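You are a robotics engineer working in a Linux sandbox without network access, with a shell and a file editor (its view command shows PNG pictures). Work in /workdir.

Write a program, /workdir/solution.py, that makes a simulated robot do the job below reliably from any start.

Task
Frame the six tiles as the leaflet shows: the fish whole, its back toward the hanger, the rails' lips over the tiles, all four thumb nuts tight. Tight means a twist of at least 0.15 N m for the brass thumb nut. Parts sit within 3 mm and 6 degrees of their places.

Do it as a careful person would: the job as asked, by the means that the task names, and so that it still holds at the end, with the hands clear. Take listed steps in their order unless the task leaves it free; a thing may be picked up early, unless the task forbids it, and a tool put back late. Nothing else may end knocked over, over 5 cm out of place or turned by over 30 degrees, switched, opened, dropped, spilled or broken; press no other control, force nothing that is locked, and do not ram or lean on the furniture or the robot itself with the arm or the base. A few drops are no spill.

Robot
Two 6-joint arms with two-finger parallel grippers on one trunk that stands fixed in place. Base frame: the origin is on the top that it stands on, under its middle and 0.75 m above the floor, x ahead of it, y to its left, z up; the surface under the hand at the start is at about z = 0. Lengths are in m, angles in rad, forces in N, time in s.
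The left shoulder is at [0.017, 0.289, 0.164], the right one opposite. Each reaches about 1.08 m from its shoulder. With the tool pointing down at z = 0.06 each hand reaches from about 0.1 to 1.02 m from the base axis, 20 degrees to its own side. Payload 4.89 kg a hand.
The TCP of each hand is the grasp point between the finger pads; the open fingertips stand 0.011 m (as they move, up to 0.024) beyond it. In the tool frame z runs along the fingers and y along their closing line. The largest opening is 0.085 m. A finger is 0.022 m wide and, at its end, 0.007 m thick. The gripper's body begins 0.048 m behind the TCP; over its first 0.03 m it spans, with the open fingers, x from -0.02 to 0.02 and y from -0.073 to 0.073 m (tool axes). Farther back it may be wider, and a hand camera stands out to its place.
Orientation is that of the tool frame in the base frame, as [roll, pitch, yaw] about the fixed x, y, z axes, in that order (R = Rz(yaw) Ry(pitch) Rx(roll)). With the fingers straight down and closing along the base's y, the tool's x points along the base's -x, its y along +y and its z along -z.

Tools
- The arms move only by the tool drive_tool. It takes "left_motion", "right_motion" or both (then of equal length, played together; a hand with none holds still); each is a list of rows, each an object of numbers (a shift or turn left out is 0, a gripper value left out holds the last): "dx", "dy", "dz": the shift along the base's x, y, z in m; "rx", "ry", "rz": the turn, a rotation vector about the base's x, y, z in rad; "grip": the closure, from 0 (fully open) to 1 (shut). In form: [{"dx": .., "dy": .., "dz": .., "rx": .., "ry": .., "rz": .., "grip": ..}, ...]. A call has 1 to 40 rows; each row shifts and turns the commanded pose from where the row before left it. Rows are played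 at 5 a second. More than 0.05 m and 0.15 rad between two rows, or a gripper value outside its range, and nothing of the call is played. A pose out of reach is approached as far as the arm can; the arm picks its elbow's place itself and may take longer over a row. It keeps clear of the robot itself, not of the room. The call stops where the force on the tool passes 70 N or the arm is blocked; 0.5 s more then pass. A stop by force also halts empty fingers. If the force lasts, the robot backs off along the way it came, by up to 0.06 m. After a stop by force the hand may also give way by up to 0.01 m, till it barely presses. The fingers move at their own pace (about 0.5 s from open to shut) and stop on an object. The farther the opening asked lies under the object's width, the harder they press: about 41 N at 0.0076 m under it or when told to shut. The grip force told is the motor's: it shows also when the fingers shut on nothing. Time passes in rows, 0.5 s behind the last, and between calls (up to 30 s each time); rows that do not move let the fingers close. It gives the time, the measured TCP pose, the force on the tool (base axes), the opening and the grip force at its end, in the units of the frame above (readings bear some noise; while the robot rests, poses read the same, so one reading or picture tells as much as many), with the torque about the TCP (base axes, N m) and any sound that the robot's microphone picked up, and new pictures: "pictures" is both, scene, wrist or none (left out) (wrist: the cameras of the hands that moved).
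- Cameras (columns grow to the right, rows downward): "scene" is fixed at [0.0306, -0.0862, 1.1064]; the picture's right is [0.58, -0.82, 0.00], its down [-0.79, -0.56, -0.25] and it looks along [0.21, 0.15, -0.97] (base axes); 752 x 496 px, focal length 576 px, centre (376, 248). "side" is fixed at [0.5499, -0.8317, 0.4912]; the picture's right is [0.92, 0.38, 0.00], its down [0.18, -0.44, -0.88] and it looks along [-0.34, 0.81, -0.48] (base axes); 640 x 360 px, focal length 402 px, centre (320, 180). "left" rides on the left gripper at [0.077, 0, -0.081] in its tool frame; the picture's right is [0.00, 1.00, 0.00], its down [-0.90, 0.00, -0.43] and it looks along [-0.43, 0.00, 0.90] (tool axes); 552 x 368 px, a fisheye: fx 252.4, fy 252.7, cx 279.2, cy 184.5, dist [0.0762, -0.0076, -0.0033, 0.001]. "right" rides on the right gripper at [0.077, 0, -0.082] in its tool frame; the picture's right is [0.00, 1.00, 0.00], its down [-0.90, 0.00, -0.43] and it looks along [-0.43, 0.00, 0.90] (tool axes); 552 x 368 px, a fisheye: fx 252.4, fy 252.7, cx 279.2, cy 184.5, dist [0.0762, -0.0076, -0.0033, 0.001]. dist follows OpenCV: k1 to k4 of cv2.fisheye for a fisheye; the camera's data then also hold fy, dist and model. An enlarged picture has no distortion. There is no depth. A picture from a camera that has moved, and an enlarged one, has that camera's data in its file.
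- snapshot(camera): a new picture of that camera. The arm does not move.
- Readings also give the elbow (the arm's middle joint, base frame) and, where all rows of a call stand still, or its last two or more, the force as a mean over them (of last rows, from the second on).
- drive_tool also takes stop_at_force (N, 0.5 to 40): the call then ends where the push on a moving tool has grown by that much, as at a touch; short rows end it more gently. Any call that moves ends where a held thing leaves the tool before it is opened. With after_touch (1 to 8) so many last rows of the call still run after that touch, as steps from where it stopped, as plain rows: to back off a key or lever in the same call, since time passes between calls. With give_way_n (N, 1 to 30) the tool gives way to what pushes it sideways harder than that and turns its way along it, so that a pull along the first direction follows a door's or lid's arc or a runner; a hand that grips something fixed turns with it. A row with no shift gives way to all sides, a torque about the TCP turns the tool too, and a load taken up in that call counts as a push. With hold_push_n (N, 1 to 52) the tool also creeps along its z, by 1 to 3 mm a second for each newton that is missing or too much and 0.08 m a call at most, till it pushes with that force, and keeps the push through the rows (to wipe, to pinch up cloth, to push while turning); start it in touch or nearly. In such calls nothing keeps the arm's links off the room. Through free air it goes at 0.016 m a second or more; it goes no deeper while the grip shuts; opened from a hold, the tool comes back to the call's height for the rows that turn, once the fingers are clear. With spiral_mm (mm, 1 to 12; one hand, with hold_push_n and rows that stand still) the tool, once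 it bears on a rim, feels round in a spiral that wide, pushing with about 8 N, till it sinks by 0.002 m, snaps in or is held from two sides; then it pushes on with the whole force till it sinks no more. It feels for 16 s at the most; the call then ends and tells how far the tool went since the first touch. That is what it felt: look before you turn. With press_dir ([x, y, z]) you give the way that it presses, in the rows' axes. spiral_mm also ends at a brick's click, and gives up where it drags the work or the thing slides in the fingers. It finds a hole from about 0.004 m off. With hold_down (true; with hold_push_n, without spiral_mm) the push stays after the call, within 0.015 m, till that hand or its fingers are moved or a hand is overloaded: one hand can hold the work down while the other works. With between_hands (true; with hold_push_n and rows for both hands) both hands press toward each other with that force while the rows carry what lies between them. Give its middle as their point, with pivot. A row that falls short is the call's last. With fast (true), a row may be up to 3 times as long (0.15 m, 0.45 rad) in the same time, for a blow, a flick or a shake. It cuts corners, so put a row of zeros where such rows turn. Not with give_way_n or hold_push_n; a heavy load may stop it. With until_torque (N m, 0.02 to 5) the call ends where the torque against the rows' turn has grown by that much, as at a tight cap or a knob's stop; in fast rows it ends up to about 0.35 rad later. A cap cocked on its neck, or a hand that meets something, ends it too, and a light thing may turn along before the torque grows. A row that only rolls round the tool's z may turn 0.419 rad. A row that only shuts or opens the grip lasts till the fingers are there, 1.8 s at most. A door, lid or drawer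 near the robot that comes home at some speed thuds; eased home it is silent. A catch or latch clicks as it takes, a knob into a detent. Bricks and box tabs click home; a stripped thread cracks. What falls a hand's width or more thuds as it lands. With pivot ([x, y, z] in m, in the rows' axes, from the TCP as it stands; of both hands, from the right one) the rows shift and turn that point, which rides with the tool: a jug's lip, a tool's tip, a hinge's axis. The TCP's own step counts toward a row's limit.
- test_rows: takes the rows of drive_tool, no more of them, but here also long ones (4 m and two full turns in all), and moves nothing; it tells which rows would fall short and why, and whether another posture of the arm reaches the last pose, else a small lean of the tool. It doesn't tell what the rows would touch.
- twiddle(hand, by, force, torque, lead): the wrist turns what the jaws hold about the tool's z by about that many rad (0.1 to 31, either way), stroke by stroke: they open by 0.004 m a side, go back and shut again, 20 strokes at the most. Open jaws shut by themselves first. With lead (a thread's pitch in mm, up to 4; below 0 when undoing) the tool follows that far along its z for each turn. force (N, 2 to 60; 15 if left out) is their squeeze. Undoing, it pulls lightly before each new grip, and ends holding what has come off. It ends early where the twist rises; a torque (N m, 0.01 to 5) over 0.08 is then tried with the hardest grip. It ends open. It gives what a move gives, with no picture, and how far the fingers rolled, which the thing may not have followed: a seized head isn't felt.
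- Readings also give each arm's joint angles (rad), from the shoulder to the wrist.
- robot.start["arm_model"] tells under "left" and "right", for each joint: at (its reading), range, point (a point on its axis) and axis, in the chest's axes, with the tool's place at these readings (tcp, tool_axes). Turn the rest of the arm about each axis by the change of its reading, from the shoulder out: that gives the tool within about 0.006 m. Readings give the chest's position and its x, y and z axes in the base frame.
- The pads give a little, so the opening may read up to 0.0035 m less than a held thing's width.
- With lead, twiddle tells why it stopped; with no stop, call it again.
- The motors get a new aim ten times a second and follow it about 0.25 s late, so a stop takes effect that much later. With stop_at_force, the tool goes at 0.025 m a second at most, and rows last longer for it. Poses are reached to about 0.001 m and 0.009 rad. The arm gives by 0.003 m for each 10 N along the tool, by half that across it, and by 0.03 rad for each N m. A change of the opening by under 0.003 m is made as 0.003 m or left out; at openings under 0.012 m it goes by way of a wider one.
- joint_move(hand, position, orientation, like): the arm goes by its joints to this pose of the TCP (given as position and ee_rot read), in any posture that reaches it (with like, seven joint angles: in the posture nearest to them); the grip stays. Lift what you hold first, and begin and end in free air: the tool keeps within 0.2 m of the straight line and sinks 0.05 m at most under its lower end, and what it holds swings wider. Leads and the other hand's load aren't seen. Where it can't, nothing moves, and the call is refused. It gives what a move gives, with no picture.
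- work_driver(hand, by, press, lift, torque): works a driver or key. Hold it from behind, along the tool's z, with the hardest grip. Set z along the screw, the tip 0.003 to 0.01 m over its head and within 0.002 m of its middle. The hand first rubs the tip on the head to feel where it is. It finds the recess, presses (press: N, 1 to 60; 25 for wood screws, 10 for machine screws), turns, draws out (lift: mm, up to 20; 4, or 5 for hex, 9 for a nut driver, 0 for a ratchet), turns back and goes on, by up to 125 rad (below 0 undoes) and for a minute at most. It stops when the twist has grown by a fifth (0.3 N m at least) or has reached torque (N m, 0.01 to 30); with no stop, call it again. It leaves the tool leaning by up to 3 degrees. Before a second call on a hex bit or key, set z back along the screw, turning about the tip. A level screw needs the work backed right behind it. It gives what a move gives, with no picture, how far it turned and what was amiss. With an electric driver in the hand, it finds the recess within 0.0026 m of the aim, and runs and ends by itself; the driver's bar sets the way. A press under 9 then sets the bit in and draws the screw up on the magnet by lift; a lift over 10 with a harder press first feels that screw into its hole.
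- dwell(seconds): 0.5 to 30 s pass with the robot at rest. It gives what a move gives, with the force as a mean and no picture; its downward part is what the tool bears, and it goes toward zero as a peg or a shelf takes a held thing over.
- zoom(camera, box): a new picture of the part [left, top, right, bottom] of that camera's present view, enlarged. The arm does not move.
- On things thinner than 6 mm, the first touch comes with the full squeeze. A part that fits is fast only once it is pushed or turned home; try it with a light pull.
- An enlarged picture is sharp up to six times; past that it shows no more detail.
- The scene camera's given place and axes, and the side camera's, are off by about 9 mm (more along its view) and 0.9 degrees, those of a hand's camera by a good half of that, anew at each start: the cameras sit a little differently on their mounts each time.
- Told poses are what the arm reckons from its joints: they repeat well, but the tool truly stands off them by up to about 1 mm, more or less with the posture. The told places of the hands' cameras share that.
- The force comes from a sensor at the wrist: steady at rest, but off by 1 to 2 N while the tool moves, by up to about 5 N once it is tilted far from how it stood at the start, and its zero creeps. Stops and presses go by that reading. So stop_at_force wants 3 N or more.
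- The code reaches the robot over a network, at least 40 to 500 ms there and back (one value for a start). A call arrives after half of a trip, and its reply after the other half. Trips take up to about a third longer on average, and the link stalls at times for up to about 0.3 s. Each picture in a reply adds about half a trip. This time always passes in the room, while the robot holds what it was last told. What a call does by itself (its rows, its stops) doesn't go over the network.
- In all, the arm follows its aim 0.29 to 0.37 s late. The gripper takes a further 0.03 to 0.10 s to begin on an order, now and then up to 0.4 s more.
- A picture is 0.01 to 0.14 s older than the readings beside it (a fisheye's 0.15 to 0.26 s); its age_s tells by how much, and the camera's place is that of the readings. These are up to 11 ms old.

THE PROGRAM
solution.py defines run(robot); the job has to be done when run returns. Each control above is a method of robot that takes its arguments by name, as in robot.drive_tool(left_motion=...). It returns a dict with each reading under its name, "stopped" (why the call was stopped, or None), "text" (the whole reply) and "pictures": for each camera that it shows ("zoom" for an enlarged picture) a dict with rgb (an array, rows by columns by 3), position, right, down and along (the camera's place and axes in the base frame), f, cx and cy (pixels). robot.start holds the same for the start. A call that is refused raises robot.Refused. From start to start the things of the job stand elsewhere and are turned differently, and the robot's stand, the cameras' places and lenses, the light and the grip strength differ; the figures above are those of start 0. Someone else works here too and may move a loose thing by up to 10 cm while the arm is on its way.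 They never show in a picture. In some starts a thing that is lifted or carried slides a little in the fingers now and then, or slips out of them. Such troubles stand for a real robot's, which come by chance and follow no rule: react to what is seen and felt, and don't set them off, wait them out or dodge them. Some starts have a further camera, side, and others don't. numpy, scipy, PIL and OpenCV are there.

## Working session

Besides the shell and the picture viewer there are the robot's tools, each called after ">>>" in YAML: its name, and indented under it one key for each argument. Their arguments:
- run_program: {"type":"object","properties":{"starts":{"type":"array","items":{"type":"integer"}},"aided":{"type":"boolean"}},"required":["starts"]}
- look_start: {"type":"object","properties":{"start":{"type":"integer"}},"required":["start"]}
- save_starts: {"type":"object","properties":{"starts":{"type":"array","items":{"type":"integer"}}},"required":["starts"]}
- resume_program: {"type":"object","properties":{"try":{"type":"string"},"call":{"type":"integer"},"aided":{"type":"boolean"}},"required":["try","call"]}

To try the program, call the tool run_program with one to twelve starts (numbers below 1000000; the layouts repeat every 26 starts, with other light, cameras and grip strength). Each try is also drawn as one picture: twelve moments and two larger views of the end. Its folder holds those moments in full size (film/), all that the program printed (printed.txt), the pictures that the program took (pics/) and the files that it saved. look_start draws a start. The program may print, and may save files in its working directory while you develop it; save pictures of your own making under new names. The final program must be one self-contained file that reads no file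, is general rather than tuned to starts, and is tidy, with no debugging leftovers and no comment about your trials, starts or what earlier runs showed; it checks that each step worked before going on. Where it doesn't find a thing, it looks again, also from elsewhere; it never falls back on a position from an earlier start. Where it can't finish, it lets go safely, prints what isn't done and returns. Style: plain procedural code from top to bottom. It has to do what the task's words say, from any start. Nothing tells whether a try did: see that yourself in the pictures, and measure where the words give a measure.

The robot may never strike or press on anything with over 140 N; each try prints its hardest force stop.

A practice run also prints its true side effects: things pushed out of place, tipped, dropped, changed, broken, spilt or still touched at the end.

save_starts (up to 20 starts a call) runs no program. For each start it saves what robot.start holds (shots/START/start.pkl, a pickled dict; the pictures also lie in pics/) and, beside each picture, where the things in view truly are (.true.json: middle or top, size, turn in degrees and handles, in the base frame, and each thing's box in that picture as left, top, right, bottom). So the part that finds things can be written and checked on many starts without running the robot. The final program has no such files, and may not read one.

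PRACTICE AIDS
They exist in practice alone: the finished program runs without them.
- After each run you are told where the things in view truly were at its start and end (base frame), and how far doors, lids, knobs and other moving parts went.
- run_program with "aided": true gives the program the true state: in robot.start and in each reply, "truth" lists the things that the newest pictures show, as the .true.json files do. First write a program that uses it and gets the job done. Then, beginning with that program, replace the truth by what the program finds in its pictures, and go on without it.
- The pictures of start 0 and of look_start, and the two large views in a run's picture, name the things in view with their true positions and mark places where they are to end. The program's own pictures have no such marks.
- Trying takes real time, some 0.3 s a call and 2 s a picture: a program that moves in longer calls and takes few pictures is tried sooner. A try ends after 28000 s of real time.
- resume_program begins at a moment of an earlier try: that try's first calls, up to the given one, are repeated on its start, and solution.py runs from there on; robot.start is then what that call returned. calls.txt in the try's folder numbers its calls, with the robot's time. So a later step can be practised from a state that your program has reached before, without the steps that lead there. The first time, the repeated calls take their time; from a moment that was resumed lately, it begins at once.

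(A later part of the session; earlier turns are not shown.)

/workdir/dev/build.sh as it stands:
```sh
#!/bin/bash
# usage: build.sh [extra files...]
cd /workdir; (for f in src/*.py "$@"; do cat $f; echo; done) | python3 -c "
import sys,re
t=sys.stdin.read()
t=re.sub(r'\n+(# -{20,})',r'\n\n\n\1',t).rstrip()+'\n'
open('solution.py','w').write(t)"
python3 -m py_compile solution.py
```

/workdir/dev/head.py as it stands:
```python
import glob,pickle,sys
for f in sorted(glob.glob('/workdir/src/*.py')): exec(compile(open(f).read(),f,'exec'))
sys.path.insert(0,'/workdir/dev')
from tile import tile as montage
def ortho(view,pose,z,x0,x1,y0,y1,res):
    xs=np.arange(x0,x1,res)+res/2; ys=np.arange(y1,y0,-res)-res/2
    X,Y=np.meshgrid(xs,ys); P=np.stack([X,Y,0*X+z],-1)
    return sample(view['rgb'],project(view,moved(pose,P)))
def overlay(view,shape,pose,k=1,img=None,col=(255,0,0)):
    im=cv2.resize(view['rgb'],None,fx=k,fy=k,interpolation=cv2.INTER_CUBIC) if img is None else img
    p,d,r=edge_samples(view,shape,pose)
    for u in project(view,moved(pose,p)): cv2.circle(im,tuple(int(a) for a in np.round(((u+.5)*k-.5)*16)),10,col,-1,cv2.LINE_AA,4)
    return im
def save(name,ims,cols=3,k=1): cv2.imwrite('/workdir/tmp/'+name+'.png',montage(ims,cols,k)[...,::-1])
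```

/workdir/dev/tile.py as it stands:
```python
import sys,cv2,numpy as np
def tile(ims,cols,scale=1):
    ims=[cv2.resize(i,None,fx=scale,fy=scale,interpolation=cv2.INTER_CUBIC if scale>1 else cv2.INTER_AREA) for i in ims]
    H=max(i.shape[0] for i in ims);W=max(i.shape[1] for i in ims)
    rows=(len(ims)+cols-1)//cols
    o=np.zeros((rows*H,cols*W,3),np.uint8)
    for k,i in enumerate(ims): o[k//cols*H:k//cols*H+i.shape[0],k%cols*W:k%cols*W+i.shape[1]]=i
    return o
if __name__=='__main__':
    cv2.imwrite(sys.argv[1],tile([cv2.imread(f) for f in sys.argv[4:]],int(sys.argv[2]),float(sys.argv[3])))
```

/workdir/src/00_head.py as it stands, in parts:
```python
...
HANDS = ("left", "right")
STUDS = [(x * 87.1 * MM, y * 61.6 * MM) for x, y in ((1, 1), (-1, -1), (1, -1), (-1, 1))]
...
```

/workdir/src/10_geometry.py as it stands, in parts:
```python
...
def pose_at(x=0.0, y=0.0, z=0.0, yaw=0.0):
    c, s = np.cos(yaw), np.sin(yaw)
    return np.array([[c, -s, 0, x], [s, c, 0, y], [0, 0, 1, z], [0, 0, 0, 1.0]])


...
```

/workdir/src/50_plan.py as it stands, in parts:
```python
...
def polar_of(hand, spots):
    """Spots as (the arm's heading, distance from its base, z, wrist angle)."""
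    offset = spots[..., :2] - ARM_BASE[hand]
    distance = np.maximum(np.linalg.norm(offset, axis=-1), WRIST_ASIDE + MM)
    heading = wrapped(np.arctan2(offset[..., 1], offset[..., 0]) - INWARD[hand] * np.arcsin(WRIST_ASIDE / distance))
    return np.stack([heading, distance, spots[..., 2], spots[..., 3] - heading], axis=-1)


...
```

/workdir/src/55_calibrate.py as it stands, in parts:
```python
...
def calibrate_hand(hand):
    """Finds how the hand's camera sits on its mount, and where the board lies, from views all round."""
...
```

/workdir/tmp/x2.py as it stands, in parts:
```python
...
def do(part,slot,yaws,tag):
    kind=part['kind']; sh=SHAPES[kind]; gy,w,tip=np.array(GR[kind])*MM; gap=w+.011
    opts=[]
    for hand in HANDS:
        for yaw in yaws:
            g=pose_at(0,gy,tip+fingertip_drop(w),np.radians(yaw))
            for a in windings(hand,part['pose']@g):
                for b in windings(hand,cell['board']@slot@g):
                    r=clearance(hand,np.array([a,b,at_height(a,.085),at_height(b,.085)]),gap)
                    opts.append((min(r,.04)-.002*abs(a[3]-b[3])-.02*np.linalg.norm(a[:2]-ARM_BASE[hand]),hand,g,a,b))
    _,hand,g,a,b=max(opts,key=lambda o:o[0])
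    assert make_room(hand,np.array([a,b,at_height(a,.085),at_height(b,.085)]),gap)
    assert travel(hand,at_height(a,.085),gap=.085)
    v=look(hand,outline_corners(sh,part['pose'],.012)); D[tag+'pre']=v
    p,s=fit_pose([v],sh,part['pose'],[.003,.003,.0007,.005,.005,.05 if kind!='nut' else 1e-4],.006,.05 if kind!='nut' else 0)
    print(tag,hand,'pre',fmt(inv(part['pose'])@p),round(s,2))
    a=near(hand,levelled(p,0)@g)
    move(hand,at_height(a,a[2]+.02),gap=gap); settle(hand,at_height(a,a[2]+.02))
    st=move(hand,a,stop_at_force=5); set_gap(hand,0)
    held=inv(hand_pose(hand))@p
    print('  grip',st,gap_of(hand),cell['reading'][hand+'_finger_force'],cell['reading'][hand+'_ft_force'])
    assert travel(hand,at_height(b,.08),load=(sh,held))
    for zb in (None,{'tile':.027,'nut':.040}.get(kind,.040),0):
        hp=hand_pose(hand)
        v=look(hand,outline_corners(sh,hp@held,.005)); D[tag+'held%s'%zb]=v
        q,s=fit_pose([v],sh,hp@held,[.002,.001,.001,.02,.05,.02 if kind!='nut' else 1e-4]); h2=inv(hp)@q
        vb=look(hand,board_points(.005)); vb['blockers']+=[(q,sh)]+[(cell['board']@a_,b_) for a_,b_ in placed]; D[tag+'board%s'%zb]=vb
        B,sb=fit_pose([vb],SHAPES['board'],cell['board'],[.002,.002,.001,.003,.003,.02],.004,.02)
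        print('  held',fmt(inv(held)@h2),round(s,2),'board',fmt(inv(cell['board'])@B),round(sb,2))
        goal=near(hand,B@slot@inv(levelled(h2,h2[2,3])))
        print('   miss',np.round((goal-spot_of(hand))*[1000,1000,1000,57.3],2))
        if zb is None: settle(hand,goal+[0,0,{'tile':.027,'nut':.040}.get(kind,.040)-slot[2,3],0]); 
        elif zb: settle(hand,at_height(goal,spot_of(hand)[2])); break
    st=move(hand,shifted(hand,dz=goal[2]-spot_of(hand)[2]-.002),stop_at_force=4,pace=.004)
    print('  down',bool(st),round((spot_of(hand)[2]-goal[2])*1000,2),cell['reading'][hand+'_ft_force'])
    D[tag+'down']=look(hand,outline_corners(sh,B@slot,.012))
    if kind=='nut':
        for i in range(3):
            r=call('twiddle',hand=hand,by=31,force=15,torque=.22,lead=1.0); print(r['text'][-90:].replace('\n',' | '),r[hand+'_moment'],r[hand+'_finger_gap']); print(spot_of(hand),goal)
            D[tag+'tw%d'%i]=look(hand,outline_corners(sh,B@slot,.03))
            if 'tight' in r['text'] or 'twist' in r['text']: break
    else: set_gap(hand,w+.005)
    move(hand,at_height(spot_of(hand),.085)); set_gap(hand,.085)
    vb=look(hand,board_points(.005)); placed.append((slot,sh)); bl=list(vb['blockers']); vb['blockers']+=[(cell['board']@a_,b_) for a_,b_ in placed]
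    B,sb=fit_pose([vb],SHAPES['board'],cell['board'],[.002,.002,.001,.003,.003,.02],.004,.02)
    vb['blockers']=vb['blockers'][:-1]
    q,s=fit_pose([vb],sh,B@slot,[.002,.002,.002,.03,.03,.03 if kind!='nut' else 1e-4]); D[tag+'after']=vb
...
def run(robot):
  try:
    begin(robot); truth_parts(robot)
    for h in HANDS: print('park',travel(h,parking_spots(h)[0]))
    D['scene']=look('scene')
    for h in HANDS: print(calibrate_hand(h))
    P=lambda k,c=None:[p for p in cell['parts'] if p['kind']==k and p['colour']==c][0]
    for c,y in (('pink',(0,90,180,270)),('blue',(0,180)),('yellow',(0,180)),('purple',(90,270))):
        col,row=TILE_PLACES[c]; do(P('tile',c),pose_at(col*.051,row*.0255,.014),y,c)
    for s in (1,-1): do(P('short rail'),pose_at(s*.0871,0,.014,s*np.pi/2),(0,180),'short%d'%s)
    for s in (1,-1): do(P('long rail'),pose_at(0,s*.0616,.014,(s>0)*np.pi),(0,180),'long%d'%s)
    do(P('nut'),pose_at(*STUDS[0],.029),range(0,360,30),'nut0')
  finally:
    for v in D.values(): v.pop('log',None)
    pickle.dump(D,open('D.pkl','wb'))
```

>>> run_program:
  starts: [0,1,2,3,4,5,6,7,8]
  aided: true

```text
start 0: the program ran to its end; ended at 146 s after 88 calls; force stops 0; side effects: none; picture: runs/010_start0/film.png
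truly, at the start (base frame, m): picture backboard middle [0.309, -0.123, 0.019], turned 92.0 degrees; blue picture tile middle [0.491, 0.342, 0.005], turned 95.0 degrees; pink picture tile middle [0.076, 0.071, 0.005], turned -81.0 degrees; yellow picture tile middle [0.086, 0.283, 0.005], turned -94.0 degrees; green picture tile middle [0.29, 0.096, 0.005], turned 52.0 degrees; purple picture tile middle [0.375, 0.311, 0.005], turned -148.0 degrees; orange picture tile middle [0.291, 0.395, 0.005], turned -176.0 degrees; short frame rail middle [0.177, -0.137, 0.008], turned -101.0 degrees; long frame rail middle [0.435, 0.101, 0.008], turned 134.0 degrees; short frame rail middle [0.321, -0.344, 0.008], turned -85.0 degrees; long frame rail middle [0.442, -0.276, 0.008], turned 81.0 degrees; brass thumb nut middle [0.375, -0.269, 0.007], turned -59.0 degrees; brass thumb nut middle [0.176, -0.339, 0.007], turned -29.0 degrees; brass thumb nut middle [0.184, -0.418, 0.007], turned 28.0 degrees; brass thumb nut middle [0.345, -0.445, 0.007], turned -2.0 degrees; tile picture leaflet middle [0.628, 0.006, 0.133], turned -90.0 degrees
truly, at the end (base frame, m): picture backboard middle [0.309, -0.123, 0.019], turned 92.0 degrees; blue picture tile middle [0.491, 0.342, 0.005], turned 95.0 degrees; pink picture tile middle [0.076, 0.071, 0.005], turned -81.0 degrees; yellow picture tile middle [0.086, 0.283, 0.005], turned -94.0 degrees; green picture tile middle [0.29, 0.096, 0.005], turned 52.0 degrees; purple picture tile middle [0.375, 0.311, 0.005], turned -148.0 degrees; orange picture tile middle [0.291, 0.395, 0.005], turned -176.0 degrees; short frame rail middle [0.177, -0.137, 0.008], turned -101.0 degrees; long frame rail middle [0.435, 0.101, 0.008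], turned 134.0 degrees; short frame rail middle [0.321, -0.344, 0.008], turned -85.0 degrees; long frame rail middle [0.442, -0.276, 0.008], turned 81.0 degrees; brass thumb nut middle [0.375, -0.269, 0.007], turned -59.0 degrees; brass thumb nut middle [0.176, -0.339, 0.007], turned -29.0 degrees; brass thumb nut middle [0.184, -0.418, 0.007], turned 28.0 degrees; brass thumb nut middle [0.345, -0.445, 0.007], turned -2.0 degrees; plaster mould foot middle [0.03, -0.75, 0.013], turned -87.0 degrees
cal left 9 True 9
cal right 9 True 9
tight tile -0.005 [0.086 0.283]
tight tile -0.007 [0.076 0.071]
tight nut -0.001 [ 0.176 -0.339]
tight nut -0.02 [ 0.184 -0.418]
no way left nut [ 0.184      -0.418       0.085      -2.65290046] [ 0.1758     -0.3385      0.0849     -2.07859265]
14 parts

start 1: the program crashed; ended at 76 s after 47 calls; force stops 0; side effects: none; picture: runs/010_start1/film.png
truly, at the start (base frame, m): picture backboard middle [0.301, 0.058, 0.019], turned -90.0 degrees; blue picture tile middle [0.279, 0.28, 0.005], turned 92.0 degrees; pink picture tile middle [0.277, 0.4, 0.005], turned 23.0 degrees; yellow picture tile middle [0.272, 0.508, 0.005], turned 177.0 degrees; green picture tile middle [0.162, 0.26, 0.005], turned -5.0 degrees; purple picture tile middle [0.301, 0.208, 0.005], turned 91.0 degrees; orange picture tile middle [0.366, 0.307, 0.005], turned -48.0 degrees; short frame rail middle [0.318, -0.113, 0.008], turned 162.0 degrees; long frame rail middle [0.459, 0.15, 0.008], turned -91.0 degrees; short frame rail middle [0.406, -0.268, 0.008], turned 107.0 degrees; long frame rail middle [0.433, -0.08, 0.008], turned 90.0 degrees; brass thumb nut middle [0.245, -0.209, 0.007], turned -4.0 degrees; brass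 thumb nut middle [0.13, -0.164, 0.007], turned 30.0 degrees; brass thumb nut middle [0.49, -0.002, 0.007], turned 49.0 degrees; brass thumb nut middle [0.185, -0.172, 0.007], turned 21.0 degrees; tile picture leaflet middle [0.628, 0.09, 0.133], turned -89.0 degrees
truly, at the end (base frame, m): picture backboard middle [0.301, 0.058, 0.019], turned -90.0 degrees; blue picture tile middle [0.279, 0.28, 0.005], turned 92.0 degrees; pink picture tile middle [0.277, 0.4, 0.005], turned 23.0 degrees; yellow picture tile middle [0.272, 0.508, 0.005], turned 177.0 degrees; green picture tile middle [0.162, 0.26, 0.005], turned -5.0 degrees; purple picture tile middle [0.301, 0.208, 0.005], turned 91.0 degrees; orange picture tile middle [0.366, 0.307, 0.005], turned -48.0 degrees; short frame rail middle [0.318, -0.113, 0.008], turned 162.0 degrees; long frame rail middle [0.459, 0.15, 0.008], turned -91.0 degrees; short frame rail middle [0.406, -0.268, 0.008], turned 107.0 degrees; long frame rail middle [0.433, -0.08, 0.008], turned 90.0 degrees; brass thumb nut middle [0.245, -0.209, 0.007], turned -4.0 degrees; brass thumb nut middle [0.13, -0.164, 0.007], turned 30.0 degrees; brass thumb nut middle [0.49, -0.002, 0.007], turned 49.0 degrees; brass thumb nut middle [0.185, -0.172, 0.007], turned 21.0 degrees; tile picture leaflet middle [0.628, 0.09, 0.133], turned -89.0 degrees
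cal left 9 True 9
cal right 9 True 9
Traceback (most recent call last):
  File "solution.py", line 779, in run
    todo.append((*max(opts,key=lambda o:o[0]),t))
                  ~~~^^^^^^^^^^^^^^^^^^^^^^^^
ValueError: max() iterable argument is empty

start 2: the program ran to its end; ended at 124 s after 89 calls; force stops 0; side effects: none; picture: runs/010_start2/film.png
truly, at the start (base frame, m): picture backboard middle [0.234, -0.012, 0.019], turned -178.0 degrees; blue picture tile middle [0.268, 0.237, 0.005], turned -103.0 degrees; pink picture tile middle [0.178, 0.163, 0.005], turned 42.0 degrees; yellow picture tile middle [0.1, 0.265, 0.005], turned -66.0 degrees; green picture tile middle [0.448, 0.271, 0.005], turned -13.0 degrees; purple picture tile middle [0.337, 0.163, 0.005], turned -85.0 degrees; orange picture tile middle [0.257, 0.327, 0.005], turned -172.0 degrees; short frame rail middle [0.075, -0.219, 0.008], turned 168.0 degrees; long frame rail middle [0.454, 0.047, 0.008], turned -67.0 degrees; short frame rail middle [0.375, -0.298, 0.008], turned 178.0 degrees; long frame rail middle [0.411, -0.194, 0.008], turned -17.0 degrees; brass thumb nut middle [0.288, -0.374, 0.007], turned -95.0 degrees; brass thumb nut middle [0.192, -0.167, 0.007], turned -110.0 degrees; brass thumb nut middle [0.374, -0.1, 0.007], turned -146.0 degrees; brass thumb nut middle [0.373, -0.422, 0.007], turned 84.0 degrees; tile picture leaflet middle [0.619, -0.03, 0.133], turned -90.0 degrees
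truly, at the end (base frame, m): picture backboard middle [0.234, -0.012, 0.019], turned -178.0 degrees; blue picture tile middle [0.268, 0.237, 0.005], turned -103.0 degrees; pink picture tile middle [0.178, 0.163, 0.005], turned 42.0 degrees; yellow picture tile middle [0.1, 0.265, 0.005], turned -66.0 degrees; green picture tile middle [0.448, 0.271, 0.005], turned -13.0 degrees; purple picture tile middle [0.337, 0.163, 0.005], turned -85.0 degrees; orange picture tile middle [0.257, 0.327, 0.005], turned -172.0 degrees; short frame rail middle [0.075, -0.219, 0.008], turned 168.0 degrees; long frame rail middle [0.454, 0.047, 0.008], turned -67.0 degrees; short frame rail middle [0.375, -0.298, 0.008], turned 178.0 degrees; long frame rail middle [0.411, -0.194, 0.008], turned -17.0 degrees; brass thumb nut middle [0.288, -0.374, 0.007], turned -95.0 degrees; brass thumb nut middle [0.192, -0.167, 0.007], turned -110.0 degrees; brass thumb nut middle [0.374, -0.1, 0.007], turned -146.0 degrees; brass thumb nut middle [0.373, -0.422, 0.007], turned 84.0 degrees; unfired bud vase middle [0.58, -0.51, 0.038], turned -90.0 degrees
cal left 9 True 9
cal right 9 True 9
14 parts

start 3: the program ran to its end; ended at 126 s after 88 calls; force stops 0; side effects: none; picture: runs/010_start3/film.png
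truly, at the start (base frame, m): picture backboard middle [0.23, 0.011, 0.019], turned -148.0 degrees; blue picture tile middle [0.318, 0.308, 0.005], turned -101.0 degrees; pink picture tile middle [0.354, 0.414, 0.005], turned 175.0 degrees; yellow picture tile middle [0.268, 0.388, 0.005], turned -98.0 degrees; green picture tile middle [0.502, 0.33, 0.005], turned -158.0 degrees; purple picture tile middle [0.286, 0.182, 0.005], turned -80.0 degrees; orange picture tile middle [0.146, 0.275, 0.005], turned 134.0 degrees; short frame rail middle [0.4, -0.192, 0.008], turned 98.0 degrees; long frame rail middle [0.417, 0.158, 0.008], turned -90.0 degrees; short frame rail middle [0.162, -0.196, 0.008], turned 167.0 degrees; long frame rail middle [0.464, -0.059, 0.008], turned -83.0 degrees; brass thumb nut middle [0.412, -0.426, 0.007], turned -92.0 degrees; brass thumb nut middle [0.212, -0.306, 0.007], turned 52.0 degrees; brass thumb nut middle [0.521, -0.249, 0.007], turned -146.0 degrees; brass thumb nut middle [0.404, -0.323, 0.007], turned 40.0 degrees; tile picture leaflet middle [0.617, 0.013, 0.133], turned -93.0 degrees
truly, at the end (base frame, m): picture backboard middle [0.23, 0.011, 0.019], turned -148.0 degrees; blue picture tile middle [0.318, 0.308, 0.005], turned -101.0 degrees; pink picture tile middle [0.354, 0.414, 0.005], turned 175.0 degrees; yellow picture tile middle [0.268, 0.388, 0.005], turned -98.0 degrees; green picture tile middle [0.502, 0.33, 0.005], turned -158.0 degrees; purple picture tile middle [0.286, 0.182, 0.005], turned -80.0 degrees; orange picture tile middle [0.146, 0.275, 0.005], turned 134.0 degrees; short frame rail middle [0.4, -0.192, 0.008], turned 98.0 degrees; long frame rail middle [0.417, 0.158, 0.008],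 turned -90.0 degrees; short frame rail middle [0.162, -0.196, 0.008], turned 167.0 degrees; long frame rail middle [0.464, -0.059, 0.008], turned -83.0 degrees; brass thumb nut middle [0.412, -0.426, 0.007], turned -92.0 degrees; brass thumb nut middle [0.212, -0.306, 0.007], turned 52.0 degrees; brass thumb nut middle [0.521, -0.249, 0.007], turned -146.0 degrees; brass thumb nut middle [0.404, -0.323, 0.007], turned 40.0 degrees; plaster mould foot middle [0.03, -0.7, 0.013], turned -87.0 degrees
cal left 9 True 9
cal right 9 True 9
14 parts

start 4: the program crashed; ended at 0 s after 0 calls; force stops 0; side effects: none; picture: runs/010_start4/film.png
truly, at the start (base frame, m): picture backboard middle [0.266, 0.02, 0.019], turned -90.0 degrees; blue picture tile middle [0.019, 0.213, 0.005], turned 136.0 degrees; pink picture tile middle [0.089, 0.054, 0.005], turned -165.0 degrees; yellow picture tile middle [0.329, 0.255, 0.005], turned 156.0 degrees; green picture tile middle [0.249, 0.434, 0.005], turned 44.0 degrees; purple picture tile middle [0.19, 0.269, 0.005], turned 58.0 degrees; orange picture tile middle [0.464, 0.299, 0.005], turned -150.0 degrees; short frame rail middle [-0.015, -0.192, 0.008], turned -64.0 degrees; long frame rail middle [0.291, 0.161, 0.008], turned 177.0 degrees; short frame rail middle [0.119, -0.129, 0.008], turned 0.0 degrees; long frame rail middle [0.413, -0.045, 0.008], turned 108.0 degrees; brass thumb nut middle [0.133, -0.03, 0.007], turned 109.0 degrees; brass thumb nut middle [0.196, -0.384, 0.007], turned -162.0 degrees; brass thumb nut middle [0.27, -0.352, 0.007], turned -158.0 degrees; brass thumb nut middle [0.311, -0.245, 0.007], turned 63.0 degrees; unfired bud vase middle [0.53, -0.46, 0.038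], turned -90.0 degrees
truly, at the end (base frame, m): picture backboard middle [0.266, 0.02, 0.019], turned -90.0 degrees; blue picture tile middle [0.019, 0.213, 0.005], turned 136.0 degrees; pink picture tile middle [0.089, 0.054, 0.005], turned -165.0 degrees; yellow picture tile middle [0.329, 0.255, 0.005], turned 156.0 degrees; green picture tile middle [0.249, 0.434, 0.005], turned 44.0 degrees; purple picture tile middle [0.19, 0.269, 0.005], turned 58.0 degrees; orange picture tile middle [0.464, 0.299, 0.005], turned -150.0 degrees; short frame rail middle [-0.015, -0.192, 0.008], turned -64.0 degrees; long frame rail middle [0.291, 0.161, 0.008], turned 177.0 degrees; short frame rail middle [0.119, -0.129, 0.008], turned 0.0 degrees; long frame rail middle [0.413, -0.045, 0.008], turned 108.0 degrees; brass thumb nut middle [0.133, -0.03, 0.007], turned 109.0 degrees; brass thumb nut middle [0.196, -0.384, 0.007], turned -162.0 degrees; brass thumb nut middle [0.27, -0.352, 0.007], turned -158.0 degrees; brass thumb nut middle [0.311, -0.245, 0.007], turned 63.0 degrees; unfired bud vase middle [0.53, -0.46, 0.038], turned -90.0 degrees
Traceback (most recent call last):
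  File "solution.py", line 757, in run
    cell['leaflet']=[t for t in T if t['kind']=='leaflet'][0]['pose']
                    ~~~~~~~~~~~~~~~~~~~~~~~~~~~~~~~~~~~~~~^^^
IndexError: list index out of range

start 5: the program ran to its end; ended at 76 s after 49 calls; force stops 0; side effects: none; picture: runs/010_start5/film.png
truly, at the start (base frame, m): picture backboard middle [0.294, -0.039, 0.019], turned -83.0 degrees; blue picture tile middle [0.445, 0.045, 0.005], turned 172.0 degrees; pink picture tile middle [0.179, 0.125, 0.005], turned -108.0 degrees; yellow picture tile middle [0.094, 0.174, 0.005], turned 36.0 degrees; green picture tile middle [0.381, 0.298, 0.005], turned -49.0 degrees; purple picture tile middle [0.221, 0.256, 0.005], turned -100.0 degrees; orange picture tile middle [0.222, 0.342, 0.005], turned 53.0 degrees; short frame rail middle [0.336, -0.209, 0.008], turned -1.0 degrees; long frame rail middle [0.463, 0.317, 0.008], turned -90.0 degrees; short frame rail middle [0.172, -0.233, 0.008], turned -171.0 degrees; long frame rail middle [0.408, -0.397, 0.008], turned 163.0 degrees; brass thumb nut middle [0.146, -0.086, 0.007], turned 96.0 degrees; brass thumb nut middle [0.191, -0.376, 0.007], turned -119.0 degrees; brass thumb nut middle [0.079, -0.023, 0.007], turned 130.0 degrees; brass thumb nut middle [0.425, -0.305, 0.007], turned 32.0 degrees; tile picture leaflet middle [0.622, -0.094, 0.133], turned -89.0 degrees
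truly, at the end (base frame, m): picture backboard middle [0.294, -0.039, 0.019], turned -83.0 degrees; blue picture tile middle [0.445, 0.045, 0.005], turned 172.0 degrees; pink picture tile middle [0.179, 0.125, 0.005], turned -108.0 degrees; yellow picture tile middle [0.094, 0.174, 0.005], turned 36.0 degrees; green picture tile middle [0.381, 0.298, 0.005], turned -49.0 degrees; purple picture tile middle [0.221, 0.256, 0.005], turned -100.0 degrees; orange picture tile middle [0.222, 0.342, 0.005], turned 53.0 degrees; short frame rail middle [0.336, -0.209, 0.008], turned -1.0 degrees; long frame rail middle [0.463, 0.317, 0.008], turned -90.0 degrees; short frame rail middle [0.172, -0.233, 0.008], turned -171.0 degrees; long frame rail middle [0.408, -0.397, 0.008], turned 163.0 degrees; brass thumb nut middle [0.146, -0.086, 0.007], turned 96.0 degrees; brass thumb nut middle [0.191, -0.376, 0.007], turned -119.0 degrees; brass thumb nut middle [0.079, -0.023, 0.007], turned 130.0 degrees; brass thumb nut middle [0.425, -0.305, 0.007], turned 32.0 degrees; steel spindle middle [0.233, 0.639, 0.041], turned 90.0 degrees
park failed right [ 0.6552     -0.363       0.3202      0.00359265] -0.007684986357516337
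cal left 9 True 9
cal right 9 True 0
no way right tile [0.094      0.174      0.085      0.62831853] [ 0.6551     -0.363       0.3202      0.00359265]
no way right tile [ 0.221       0.256       0.085      -0.17453293] [ 0.6551     -0.363       0.3202      0.00359265]
no way right tile [0.222     0.342     0.085     0.9250245] [ 0.6551     -0.363       0.3203      0.00359265]
no way right short rail [ 0.3359651  -0.2109997   0.085      -0.01745329] [ 0.6551     -0.363       0.3203      0.00359265]
no way right long rail [ 0.40858474 -0.39508739  0.085      -0.29670597] [ 0.6551     -0.363       0.3203      0.00359265]
no way right nut [ 0.146      -0.086       0.085       0.10471976] [ 0.6551     -0.363       0.3203      0.00359265]
tight nut -0.034 [ 0.079 -0.023]
no way right nut [ 0.079      -0.023       0.085      -0.08726646] [ 0.6551     -0.363       0.3203      0.00359265]
no way right nut [ 0.425     -0.305      0.085     -0.2268928] [ 0.6551     -0.363       0.3203      0.00359265]
no way left short rail [ 0.17168713 -0.23102462  0.085       0.15707963] [0.3216     0.6664     0.3296     1.13259265]
no way left nut [ 0.191      -0.376       0.085      -2.07694181] [0.3221     0.6654     0.3297     1.13259265]
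14 parts

start 6: the program crashed; ended at 56 s after 47 calls; force stops 0; side effects: none; picture: runs/010_start6/film.png
truly, at the start (base frame, m): picture backboard middle [0.315, 0.028, 0.019], turned -96.0 degrees; blue picture tile middle [0.202, 0.2, 0.005], turned -31.0 degrees; pink picture tile middle [0.119, 0.008, 0.005], turned -133.0 degrees; yellow picture tile middle [0.278, 0.287, 0.005], turned -11.0 degrees; green picture tile middle [0.331, 0.391, 0.005], turned -46.0 degrees; purple picture tile middle [0.424, -0.144, 0.005], turned 151.0 degrees; orange picture tile middle [0.135, -0.113, 0.005], turned 57.0 degrees; short frame rail middle [0.264, -0.464, 0.008], turned -83.0 degrees; long frame rail middle [0.469, 0.263, 0.008], turned 18.0 degrees; short frame rail middle [0.204, -0.294, 0.008], turned -9.0 degrees; long frame rail middle [0.443, -0.43, 0.008], turned -97.0 degrees; brass thumb nut middle [0.317, -0.483, 0.007], turned -7.0 degrees; brass thumb nut middle [0.544, -0.29, 0.007], turned -90.0 degrees; brass thumb nut middle [0.375, -0.337, 0.007], turned 131.0 degrees; brass thumb nut middle [0.166, -0.215, 0.007], turned -123.0 degrees; tile picture leaflet middle [0.614, -0.017, 0.133], turned -91.0 degrees
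truly, at the end (base frame, m): picture backboard middle [0.315, 0.028, 0.019], turned -96.0 degrees; blue picture tile middle [0.202, 0.2, 0.005], turned -31.0 degrees; pink picture tile middle [0.119, 0.008, 0.005], turned -133.0 degrees; yellow picture tile middle [0.278, 0.287, 0.005], turned -11.0 degrees; green picture tile middle [0.331, 0.391, 0.005], turned -46.0 degrees; purple picture tile middle [0.424, -0.144, 0.005], turned 151.0 degrees; orange picture tile middle [0.135, -0.113, 0.005], turned 57.0 degrees; short frame rail middle [0.264, -0.464, 0.008], turned -83.0 degrees; long frame rail middle [0.469, 0.263, 0.008], turned 18.0 degrees; short frame rail middle [0.204, -0.294, 0.008], turned -9.0 degrees; long frame rail middle [0.443, -0.43, 0.008], turned -97.0 degrees; brass thumb nut middle [0.317, -0.483, 0.007], turned -7.0 degrees; brass thumb nut middle [0.544, -0.29, 0.007], turned -90.0 degrees; brass thumb nut middle [0.375, -0.337, 0.007], turned 131.0 degrees; brass thumb nut middle [0.166, -0.215, 0.007], turned -123.0 degrees; tile picture leaflet middle [0.614, -0.017, 0.133], turned -91.0 degrees
cal left 9 True 9
cal right 9 True 9
Traceback (most recent call last):
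  File "solution.py", line 779, in run
    todo.append((*max(opts,key=lambda o:o[0]),t))
                  ~~~^^^^^^^^^^^^^^^^^^^^^^^^
ValueError: max() iterable argument is empty

start 7: the program ran to its end; ended at 166 s after 87 calls; force stops 0; side effects: none; picture: runs/010_start7/film.png
truly, at the start (base frame, m): picture backboard middle [0.189, -0.015, 0.019], turned -149.0 degrees; blue picture tile middle [0.397, 0.032, 0.005], turned -95.0 degrees; pink picture tile middle [0.118, 0.156, 0.005], turned 11.0 degrees; yellow picture tile middle [0.288, 0.26, 0.005], turned -137.0 degrees; green picture tile middle [0.126, 0.257, 0.005], turned 178.0 degrees; purple picture tile middle [0.348, 0.364, 0.005], turned 80.0 degrees; orange picture tile middle [0.049, 0.284, 0.005], turned 75.0 degrees; short frame rail middle [0.442, -0.427, 0.008], turned 99.0 degrees; long frame rail middle [0.357, 0.186, 0.008], turned -91.0 degrees; short frame rail middle [0.221, -0.373, 0.008], turned 14.0 degrees; long frame rail middle [0.383, -0.224, 0.008], turned 93.0 degrees; brass thumb nut middle [-0.01, -0.248, 0.007], turned 62.0 degrees; brass thumb nut middle [0.094, -0.189, 0.007], turned 22.0 degrees; brass thumb nut middle [0.236, -0.218, 0.007], turned -31.0 degrees; brass thumb nut middle [0.138, -0.276, 0.007], turned 119.0 degrees; tile picture leaflet middle [0.556, -0.031, 0.133], turned -93.0 degrees
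truly, at the end (base frame, m): picture backboard middle [0.189, -0.015, 0.019], turned -149.0 degrees; blue picture tile middle [0.397, 0.032, 0.005], turned -95.0 degrees; pink picture tile middle [0.118, 0.156, 0.005], turned 11.0 degrees; yellow picture tile middle [0.288, 0.26, 0.005], turned -137.0 degrees; green picture tile middle [0.126, 0.257, 0.005], turned 178.0 degrees; purple picture tile middle [0.348, 0.364, 0.005], turned 80.0 degrees; orange picture tile middle [0.049, 0.284, 0.005], turned 75.0 degrees; short frame rail middle [0.442, -0.427, 0.008], turned 99.0 degrees; long frame rail middle [0.357, 0.186, 0.008], turned -91.0 degrees; short frame rail middle [0.221, -0.373, 0.008], turned 14.0 degrees; long frame rail middle [0.383, -0.224, 0.008], turned 93.0 degrees; brass thumb nut middle [-0.01, -0.248, 0.007], turned 62.0 degrees; brass thumb nut middle [0.094, -0.189, 0.007], turned 22.0 degrees; brass thumb nut middle [0.236, -0.218, 0.007], turned -31.0 degrees; brass thumb nut middle [0.138, -0.276, 0.007], turned 119.0 degrees; plaster mould foot middle [-0.02, -0.75, 0.013], turned -87.0 degrees
cal left 9 True 9
cal right 9 True 9
tight tile -0.009 [0.049 0.284]
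14 parts

start 8: the program ran to its end; ended at 130 s after 88 calls; force stops 0; side effects: none; picture: runs/010_start8/film.png
truly, at the start (base frame, m): picture backboard middle [0.197, -0.162, 0.019], turned -145.0 degrees; blue picture tile middle [0.432, 0.23, 0.005], turned -6.0 degrees; pink picture tile middle [0.205, 0.043, 0.005], turned 97.0 degrees; yellow picture tile middle [0.142, 0.263, 0.005], turned -113.0 degrees; green picture tile middle [0.301, 0.3, 0.005], turned 82.0 degrees; purple picture tile middle [0.365, 0.032, 0.005], turned -20.0 degrees; orange picture tile middle [0.281, 0.043, 0.005], turned -143.0 degrees; short frame rail middle [0.485, -0.226, 0.008], turned -82.0 degrees; long frame rail middle [0.456, 0.001, 0.008], turned 85.0 degrees; short frame rail middle [0.33, -0.424, 0.008], turned 4.0 degrees; long frame rail middle [0.433, -0.28, 0.008], turned 90.0 degrees; brass thumb nut middle [0.506, -0.472, 0.007], turned -18.0 degrees; brass thumb nut middle [0.226, -0.39, 0.007], turned -106.0 degrees; brass thumb nut middle [0.366, -0.141, 0.007], turned -66.0 degrees; brass thumb nut middle [0.364, -0.265, 0.007], turned 106.0 degrees; tile picture leaflet middle [0.625, -0.134, 0.133], turned -90.0 degrees
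truly, at the end (base frame, m): picture backboard middle [0.197, -0.162, 0.019], turned -145.0 degrees; blue picture tile middle [0.432, 0.23, 0.005], turned -6.0 degrees; pink picture tile middle [0.205, 0.043, 0.005], turned 97.0 degrees; yellow picture tile middle [0.142, 0.263, 0.005], turned -113.0 degrees; green picture tile middle [0.301, 0.3, 0.005], turned 82.0 degrees; purple picture tile middle [0.365, 0.032, 0.005], turned -20.0 degrees; orange picture tile middle [0.281, 0.043, 0.005], turned -143.0 degrees; short frame rail middle [0.485, -0.226, 0.008], turned -82.0 degrees; long frame rail middle [0.456, 0.001, 0.008], turned 85.0 degrees; short frame rail middle [0.33, -0.424, 0.008], turned 4.0 degrees; long frame rail middle [0.433, -0.28, 0.008], turned 90.0 degrees; brass thumb nut middle [0.506, -0.472, 0.007], turned -18.0 degrees; brass thumb nut middle [0.226, -0.39, 0.007], turned -106.0 degrees; brass thumb nut middle [0.366, -0.141, 0.007], turned -66.0 degrees; brass thumb nut middle [0.364, -0.265, 0.007], turned 106.0 degrees; unfired bud vase middle [0.58, -0.61, 0.038], turned -90.0 degrees
cal left 9 True 9
cal right 9 True 9
tight short rail -0.004 [ 0.48301946 -0.22627835]
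14 parts
```

```bash
cd /workdir && python3 - <<'EOF'
t=open('tmp/x2.py').read()
t=t.replace("    for hand in HANDS:\n        for yaw in yaws","    for hand in ('left',):\n        for yaw in yaws")
t=t.replace("for h in HANDS: print(calibrate_hand(h))","print(calibrate_hand('left'))")
t=t.replace("opts.append((min(r,.04)-.002*abs(a[3]-b[3])","opts.append((min(r,.04)-.002*abs(a[3]-b[3])-(kind=='nut')*.01*abs(polar_of(hand,b)[3])")
t=t.replace("stop_at_force=4,pace=.004","stop_at_force=4 if 'rail' not in kind else 10,pace=.004")
t=t.replace("do(P('nut'),pose_at(*STUDS[0],.029),range(0,360,30),'nut0')","for i in range(2): do(P('nut'),pose_at(*STUDS[i],.029),range(0,360,30),'nut%d'%i)")
t=t.replace("print(r['text'][-90:]","print(r['text'][-160:]")
t=t.replace("    print(tag,hand,'pre'","    pass#").replace("    print('  grip'","    pass#").replace("        print('  held'","        if zb: print(tag,'held'").replace("        print('   miss'","        if zb: print('   miss'")
open('tmp/x3.py','w').write(t)
EOF
dev/build.sh tmp/x3.py
```

```text
(no output)
```

>>> run_program:
  starts: [17]
  aided: true

```text
start 17: the program ran to its end; ended at 592 s after 228 calls; force stops 0; side effects: none; picture: runs/011_start17/film.png
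truly, at the start (base frame, m): picture backboard middle [0.312, -0.015, 0.019], turned -88.0 degrees; blue picture tile middle [0.342, 0.17, 0.005], turned -92.0 degrees; pink picture tile middle [0.126, 0.069, 0.005], turned -173.0 degrees; yellow picture tile middle [0.146, 0.169, 0.005], turned 41.0 degrees; green picture tile middle [0.446, 0.327, 0.005], turned -80.0 degrees; purple picture tile middle [0.34, 0.32, 0.005], turned -154.0 degrees; orange picture tile middle [0.048, 0.163, 0.005], turned -34.0 degrees; short frame rail middle [0.115, -0.094, 0.008], turned -23.0 degrees; long frame rail middle [0.474, 0.119, 0.008], turned -88.0 degrees; short frame rail middle [0.257, -0.259, 0.008], turned 177.0 degrees; long frame rail middle [0.432, -0.193, 0.008], turned 92.0 degrees; brass thumb nut middle [0.333, -0.182, 0.007], turned -151.0 degrees; brass thumb nut middle [0.118, -0.27, 0.007], turned 179.0 degrees; brass thumb nut middle [0.469, -0.448, 0.007], turned 45.0 degrees; brass thumb nut middle [0.48, -0.208, 0.007], turned -73.0 degrees; tile picture leaflet middle [0.611, -0.149, 0.133], turned -91.0 degrees
truly, at the end (base frame, m): picture backboard middle [0.31, -0.015, 0.019], turned -88.0 degrees; blue picture tile middle [0.323, 0.036, 0.019], turned -88.0 degrees; pink picture tile middle [0.325, -0.014, 0.019], turned -88.0 degrees; yellow picture tile middle [0.327, -0.065, 0.019], turned -88.0 degrees; green picture tile middle [0.446, 0.327, 0.005], turned -80.0 degrees; purple picture tile middle [0.273, -0.016, 0.019], turned -88.0 degrees; orange picture tile middle [0.048, 0.163, 0.005], turned -34.0 degrees; short frame rail middle [0.302, -0.1, 0.022], turned 2.0 degrees; long frame rail middle [0.359, -0.013, 0.022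], turned 92.0 degrees; short frame rail middle [0.296, 0.07, 0.022], turned -178.0 degrees; long frame rail middle [0.239, -0.017, 0.022], turned -88.0 degrees; brass thumb nut middle [0.364, -0.1, 0.036], turned 88.0 degrees; brass thumb nut middle [0.235, 0.07, 0.036], turned -135.0 degrees; brass thumb nut middle [0.469, -0.448, 0.007], turned 45.0 degrees; brass thumb nut middle [0.48, -0.208, 0.007], turned -73.0 degrees; plaster mould foot middle [0.03, -0.75, 0.013], turned -87.0 degrees
 3.06  -1.66 -25.49   1.29]
  down True 13.79 [0.3, 1.1, -1.4]
  after [0.26, -0.4, -0.43, -0.28, -0.32, 0.09] 0.73 board [-0.41, -0.66, -0.14, 0.01, 0.04, 0.03] 0.63
nut0 held [-0.01, -0.45, -0.05, 0.13, 0.12, -0.0] 0.38 board [0.8, 0.12, 0.56, 0.02, 0.05, -0.08] 0.71
   miss [ -1.57   0.36 -11.62  -0.12]
  down True 7.32 [-0.7, 0.2, 0.6]
.1858, -0.2789, 0.5449] | chest position: [0.0001, -0.0, 0.1639] | chest axes: [[1.0, 0.0, 0.0], [0.0, 1.0, 0.0], [0.0, 0.0, 1.0]] | fingers rolled: 18.151 | strokes: 7 [-0.01, 0.07, -0.03] 0.036
[ 0.3662     -0.1004      0.0628     -3.42959265] [ 0.36552814 -0.10083935  0.05818201 -0.99974166]
.1858, -0.2789, 0.5449] | chest position: [0.0001, -0.0, 0.1639] | chest axes: [[1.0, 0.0, 0.0], [0.0, 1.0, 0.0], [0.0, 0.0, 1.0]] | fingers rolled: 15.708 | strokes: 6 [0.05, -0.15, -0.01] 0.0355
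[ 0.366      -0.1008      0.0593     -3.42759265] [ 0.36552814 -0.10083935  0.05818201 -0.99974166]
9] | chest axes: [[1.0, 0.0, 0.0], [0.0, 1.0, 0.0], [0.0, 0.0, 1.0]] | fingers rolled: 7.069 | strokes: 5 | stopped: the twist at the wrist rose to the torque asked for [-0.01, 0.04, -0.01] 0.0355
[ 0.365      -0.1006      0.0579     -0.31359265] [ 0.36552814 -0.10083935  0.05818201 -0.99974166]
  after [-0.24, 0.04, 0.33, 0.17, -0.13, -0.0] 0.79 board [1.38, -0.02, 0.41, -0.02, 0.03, -0.49] 0.69
nut1 held [-0.15, -0.98, -0.37, 0.18, -0.12, -0.0] 0.75 board [-1.06, 0.91, 0.07, 0.0, 0.0, 0.15] 0.77
   miss [ -0.2   -0.29 -10.73  -0.47]
  down True 5.23 [-0.3, 0.0, 0.0]
.1858, -0.2789, 0.5449] | chest position: [0.0001, -0.0, 0.1639] | chest axes: [[1.0, 0.0, 0.0], [0.0, 1.0, 0.0], [0.0, 0.0, 1.0]] | fingers rolled: 18.151 | strokes: 7 [-0.03, 0.1, -0.01] 0.036
[ 0.2357      0.0698      0.0601     -3.44159265] [ 0.2359016   0.06921192  0.05816905 -1.00279115]
.1858, -0.2789, 0.5449] | chest position: [0.0001, -0.0, 0.1639] | chest axes: [[1.0, 0.0, 0.0], [0.0, 1.0, 0.0], [0.0, 0.0, 1.0]] | fingers rolled: 15.708 | strokes: 6 [0.13, -0.05, -0.01] 0.036
[ 0.2349      0.0699      0.0571     -3.43259265] [ 0.2359016   0.06921192  0.05816905 -1.00279115]
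9] | chest axes: [[1.0, 0.0, 0.0], [0.0, 1.0, 0.0], [0.0, 0.0, 1.0]] | fingers rolled: 4.381 | strokes: 4 | stopped: the twist at the wrist rose to the torque asked for [0.02, 0.07, -0.01] 0.0365
[ 0.2348      0.07        0.0564     -1.04559265] [ 0.2359016   0.06921192  0.05816905 -1.00279115]
  after [-0.46, 0.34, -0.01, -0.48, 0.85, 0.0] 0.88 board [-1.62, -0.68, 0.11, 0.04, -0.02, 0.28] 0.75
```

```bash
cd /workdir && head -c 2200 runs/011_start17/printed.txt; grep -B2 -A2 twiddle runs/011_start17/calls.txt; ls runs/011_start17; cat > tmp/v.py <<'EOF'
exec(open('dev/head.py').read())
D=pickle.load(open('runs/011_start17/D.pkl','rb'))
ks=['nut0held0.04','nut0down','nut0tw0','nut0tw2','nut1held0.04','nut1down','nut1board0.04','nut1after']
save('a',[D[k]['rgb'] for k in ks],4,.8)
EOF
python3 tmp/v.py
```

```text
park True
park True
cal left 7 [-7.2, -1.4, 2.3, 12.3, 3.7, -9.3, 1.9, 6.7, 6.2] 0.85
True
pink held [-0.71, -1.0, -0.29, 0.13, 0.08, 0.29] 0.77 board [0.32, -0.32, 0.19, 0.12, 0.07, -0.03] 0.96
   miss [  0.62  -0.38 -13.9    0.07]
  down True -0.7 [0.4, 0.7, 0.9]
  after [0.06, -0.41, -1.05, 0.21, 0.05, -0.08] 0.9 board [0.15, -0.34, -0.1, 0.1, 0.02, -0.06] 0.91
blue held [0.74, -0.84, 0.24, -0.21, 0.1, 0.49] 0.75 board [0.27, 0.24, -0.24, 0.05, 0.02, 0.04] 0.92
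   miss [ -0.48   0.1  -12.76  -0.1 ]
  down True 0.16 [0.1, -0.2, 1.6]
  after [0.84, -0.35, -0.74, 0.1, -0.68, 0.26] 0.73 board [-0.09, 0.46, -0.07, -0.01, -0.04, 0.04] 0.89
yellow held [0.97, -0.93, -0.38, 0.13, 0.84, 0.1] 0.94 board [0.29, -0.56, 0.07, 0.08, 0.06, -0.01] 0.88
   miss [  0.31  -0.05 -12.97   0.55]
  down True -0.83 [-0.4, -0.1, -1.0]
  after [-0.01, -0.17, -1.13, 0.05, 0.02, -0.22] 0.89 board [0.38, -0.6, 0.04, 0.1, 0.05, -0.02] 0.83
purple held [1.22, 0.76, -0.07, -0.44, -0.05, 0.08] 0.86 board [-0.01, 0.83, 0.02, -0.08, 0.04, -0.02] 0.89
   miss [-1.000e-01 -1.000e-02 -1.332e+01 -4.000e-01]
  down True -0.18 [0.5, 0.1, 0.5]
  after [-0.24, -0.13, -0.72, 0.33, 0.02, 0.17] 0.88 board [-0.19, 0.83, -0.26, -0.1, 0.03, -0.06] 0.73
short1 held [-0.13, 1.03, -0.27, -0.02, -0.23, 0.36] 0.87 board [-1.06, -0.66, -0.75, 0.02, -0.06, 0.16] 0.86
   miss [  0.69   0.67 -26.41  -0.03]
  down False 1.91 [-2.0, 0.8, 8.3]
  after [1.05, 0.55, 1.7, 0.57, -0.89, 0.19] 0.69 board [-0.68, -0.6, -0.22, 0.11, -0.12, -0.01] 0.94
short-1 held [0.06, -0.86, 0.13, 0.51, 0.58, 0.14] 0.8 board [-0.45, 0.89, 0.67, 0.05, -0.03, 0.08] 0.87
   miss [  0.26  -0.78 -26.16  -0.16]
  down False 0.66 [-2.4, 2.0, 7.3]
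  after [0.47, 0.07, 1.09, 0.32, 0.69, 0.06] 0.71 board [-0.23, 1.03, 0.46, 0.14, -0.14, 0.06] 0.89
long1 held [0.33, 0.7, -0.16, -0.06, -0.24, 0.23] 0.88 board [0.88, -0.76, 0.19, 0.01, 0.01, 0.1] 0.87
   miss [ 2.800e-01  1.000e-02 -2.669e+01 -2.000e-02]
  down True 3.59 [0.0, 0.1, -0.9]
  after [0.0, 0.4, 0.75, 0.17, -0.11, 0.19] 0.79 board [1.28, -0.64, 0.09, 0.04, 0.03, 0.07] 0.79
long-1 held [-0.07, -0.41, -0.29, 0.08, 0.59, -0.08] 0.5 board [-0.52, 1.56, -0.17, -0.01, -0.01, 0.45] 0.56
   miss [  3192 239.0 s drive_tool
193 239.1 s zoom
194 301.9 s twiddle
195 302.0 s zoom
196 361.4 s twiddle
197 361.4 s zoom
198 406.4 s twiddle
199 406.4 s zoom
200 407.4 s drive_tool
--
218 429.7 s drive_tool
219 429.7 s zoom
220 492.9 s twiddle
221 493.0 s zoom
222 554.4 s twiddle
223 554.5 s zoom
224 589.4 s twiddle
225 589.5 s zoom
226 590.5 s drive_tool
D.pkl
calls.txt
film
film.png
pics
printed.txt
solution.py
```

View /workdir/tmp/a.png

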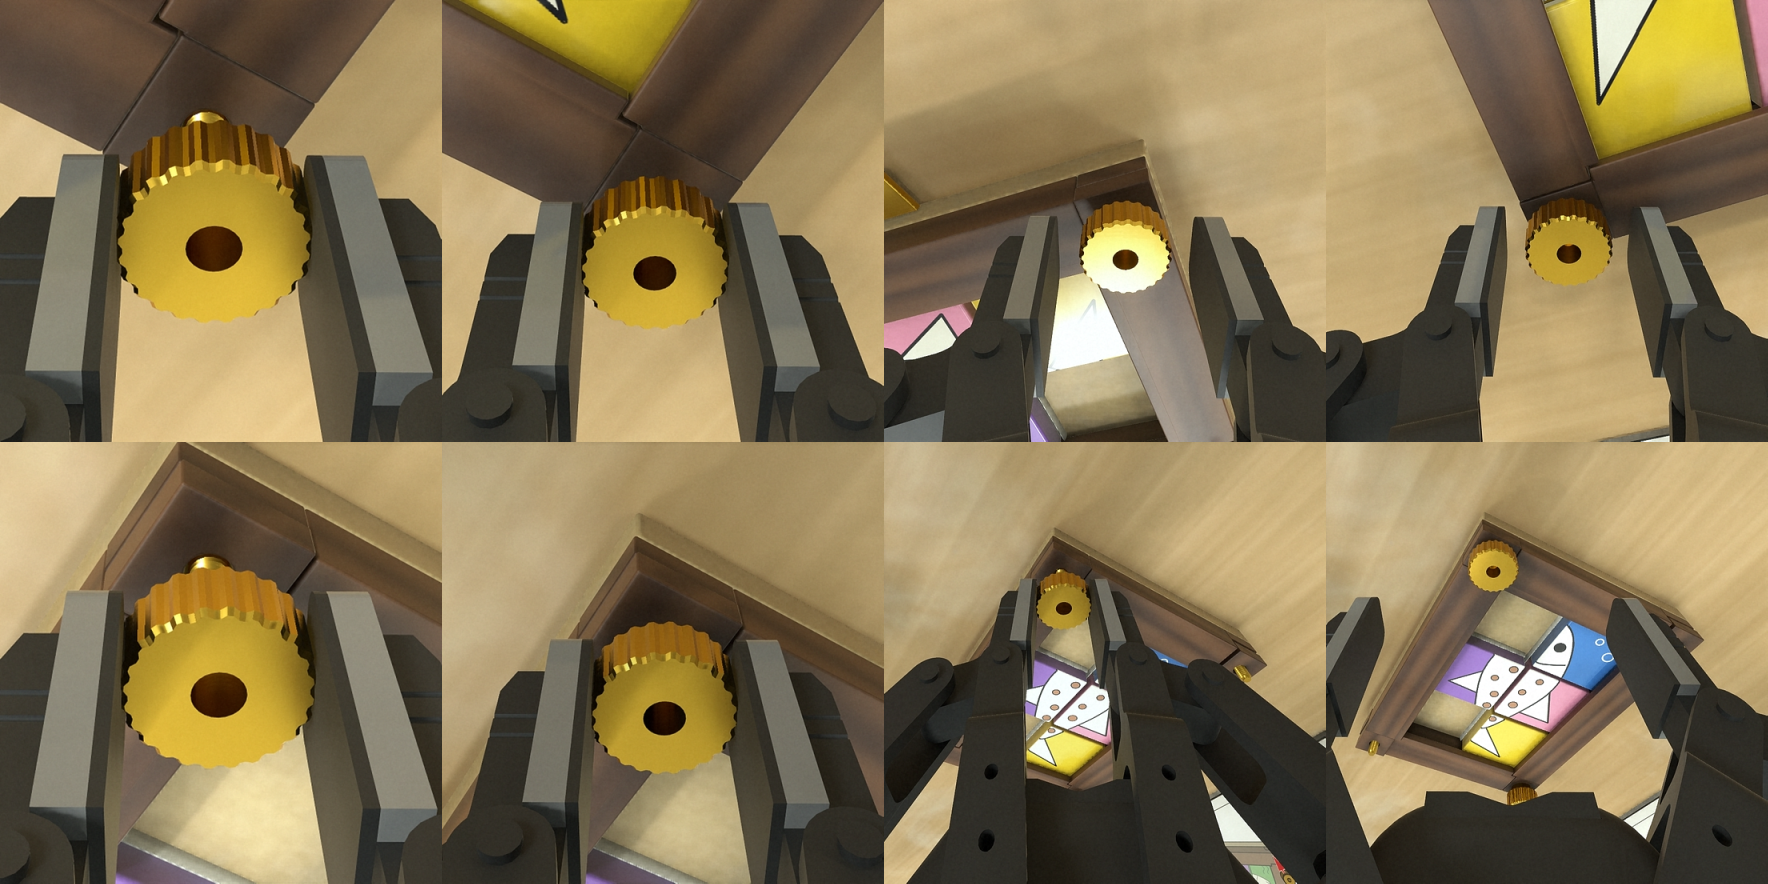

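```bash
cd /workdir && cat > solution.py <<'EOF'
import numpy as np
def run(robot):
    def rd(tag):
        r=robot.drive_tool(left_motion=[{},{},{},{}]); print(tag,r['left_ee_rot'][2],r['left_moment'],r.get('left_mean force'),r['left_finger_gap'],r['left_finger_force'],r.get('sound')); return r
    r=rd('open'); print([k for k in r])
    rd('open')
    robot.drive_tool(left_motion=[{'grip':1}]); rd('shut')
    for i in range(16):
        r=robot.drive_tool(left_motion=[{'rz':-np.radians(2)}]); 
        if 'sound' in r['text']: print(r['text'][-200:])
        rd(-2*(i+1))
    for i in range(10):
        robot.drive_tool(left_motion=[{'rz':np.radians(2)}]); rd('back')
    robot.drive_tool(left_motion=[{'grip':.5}])
EOF
```

```text
(no output)
```

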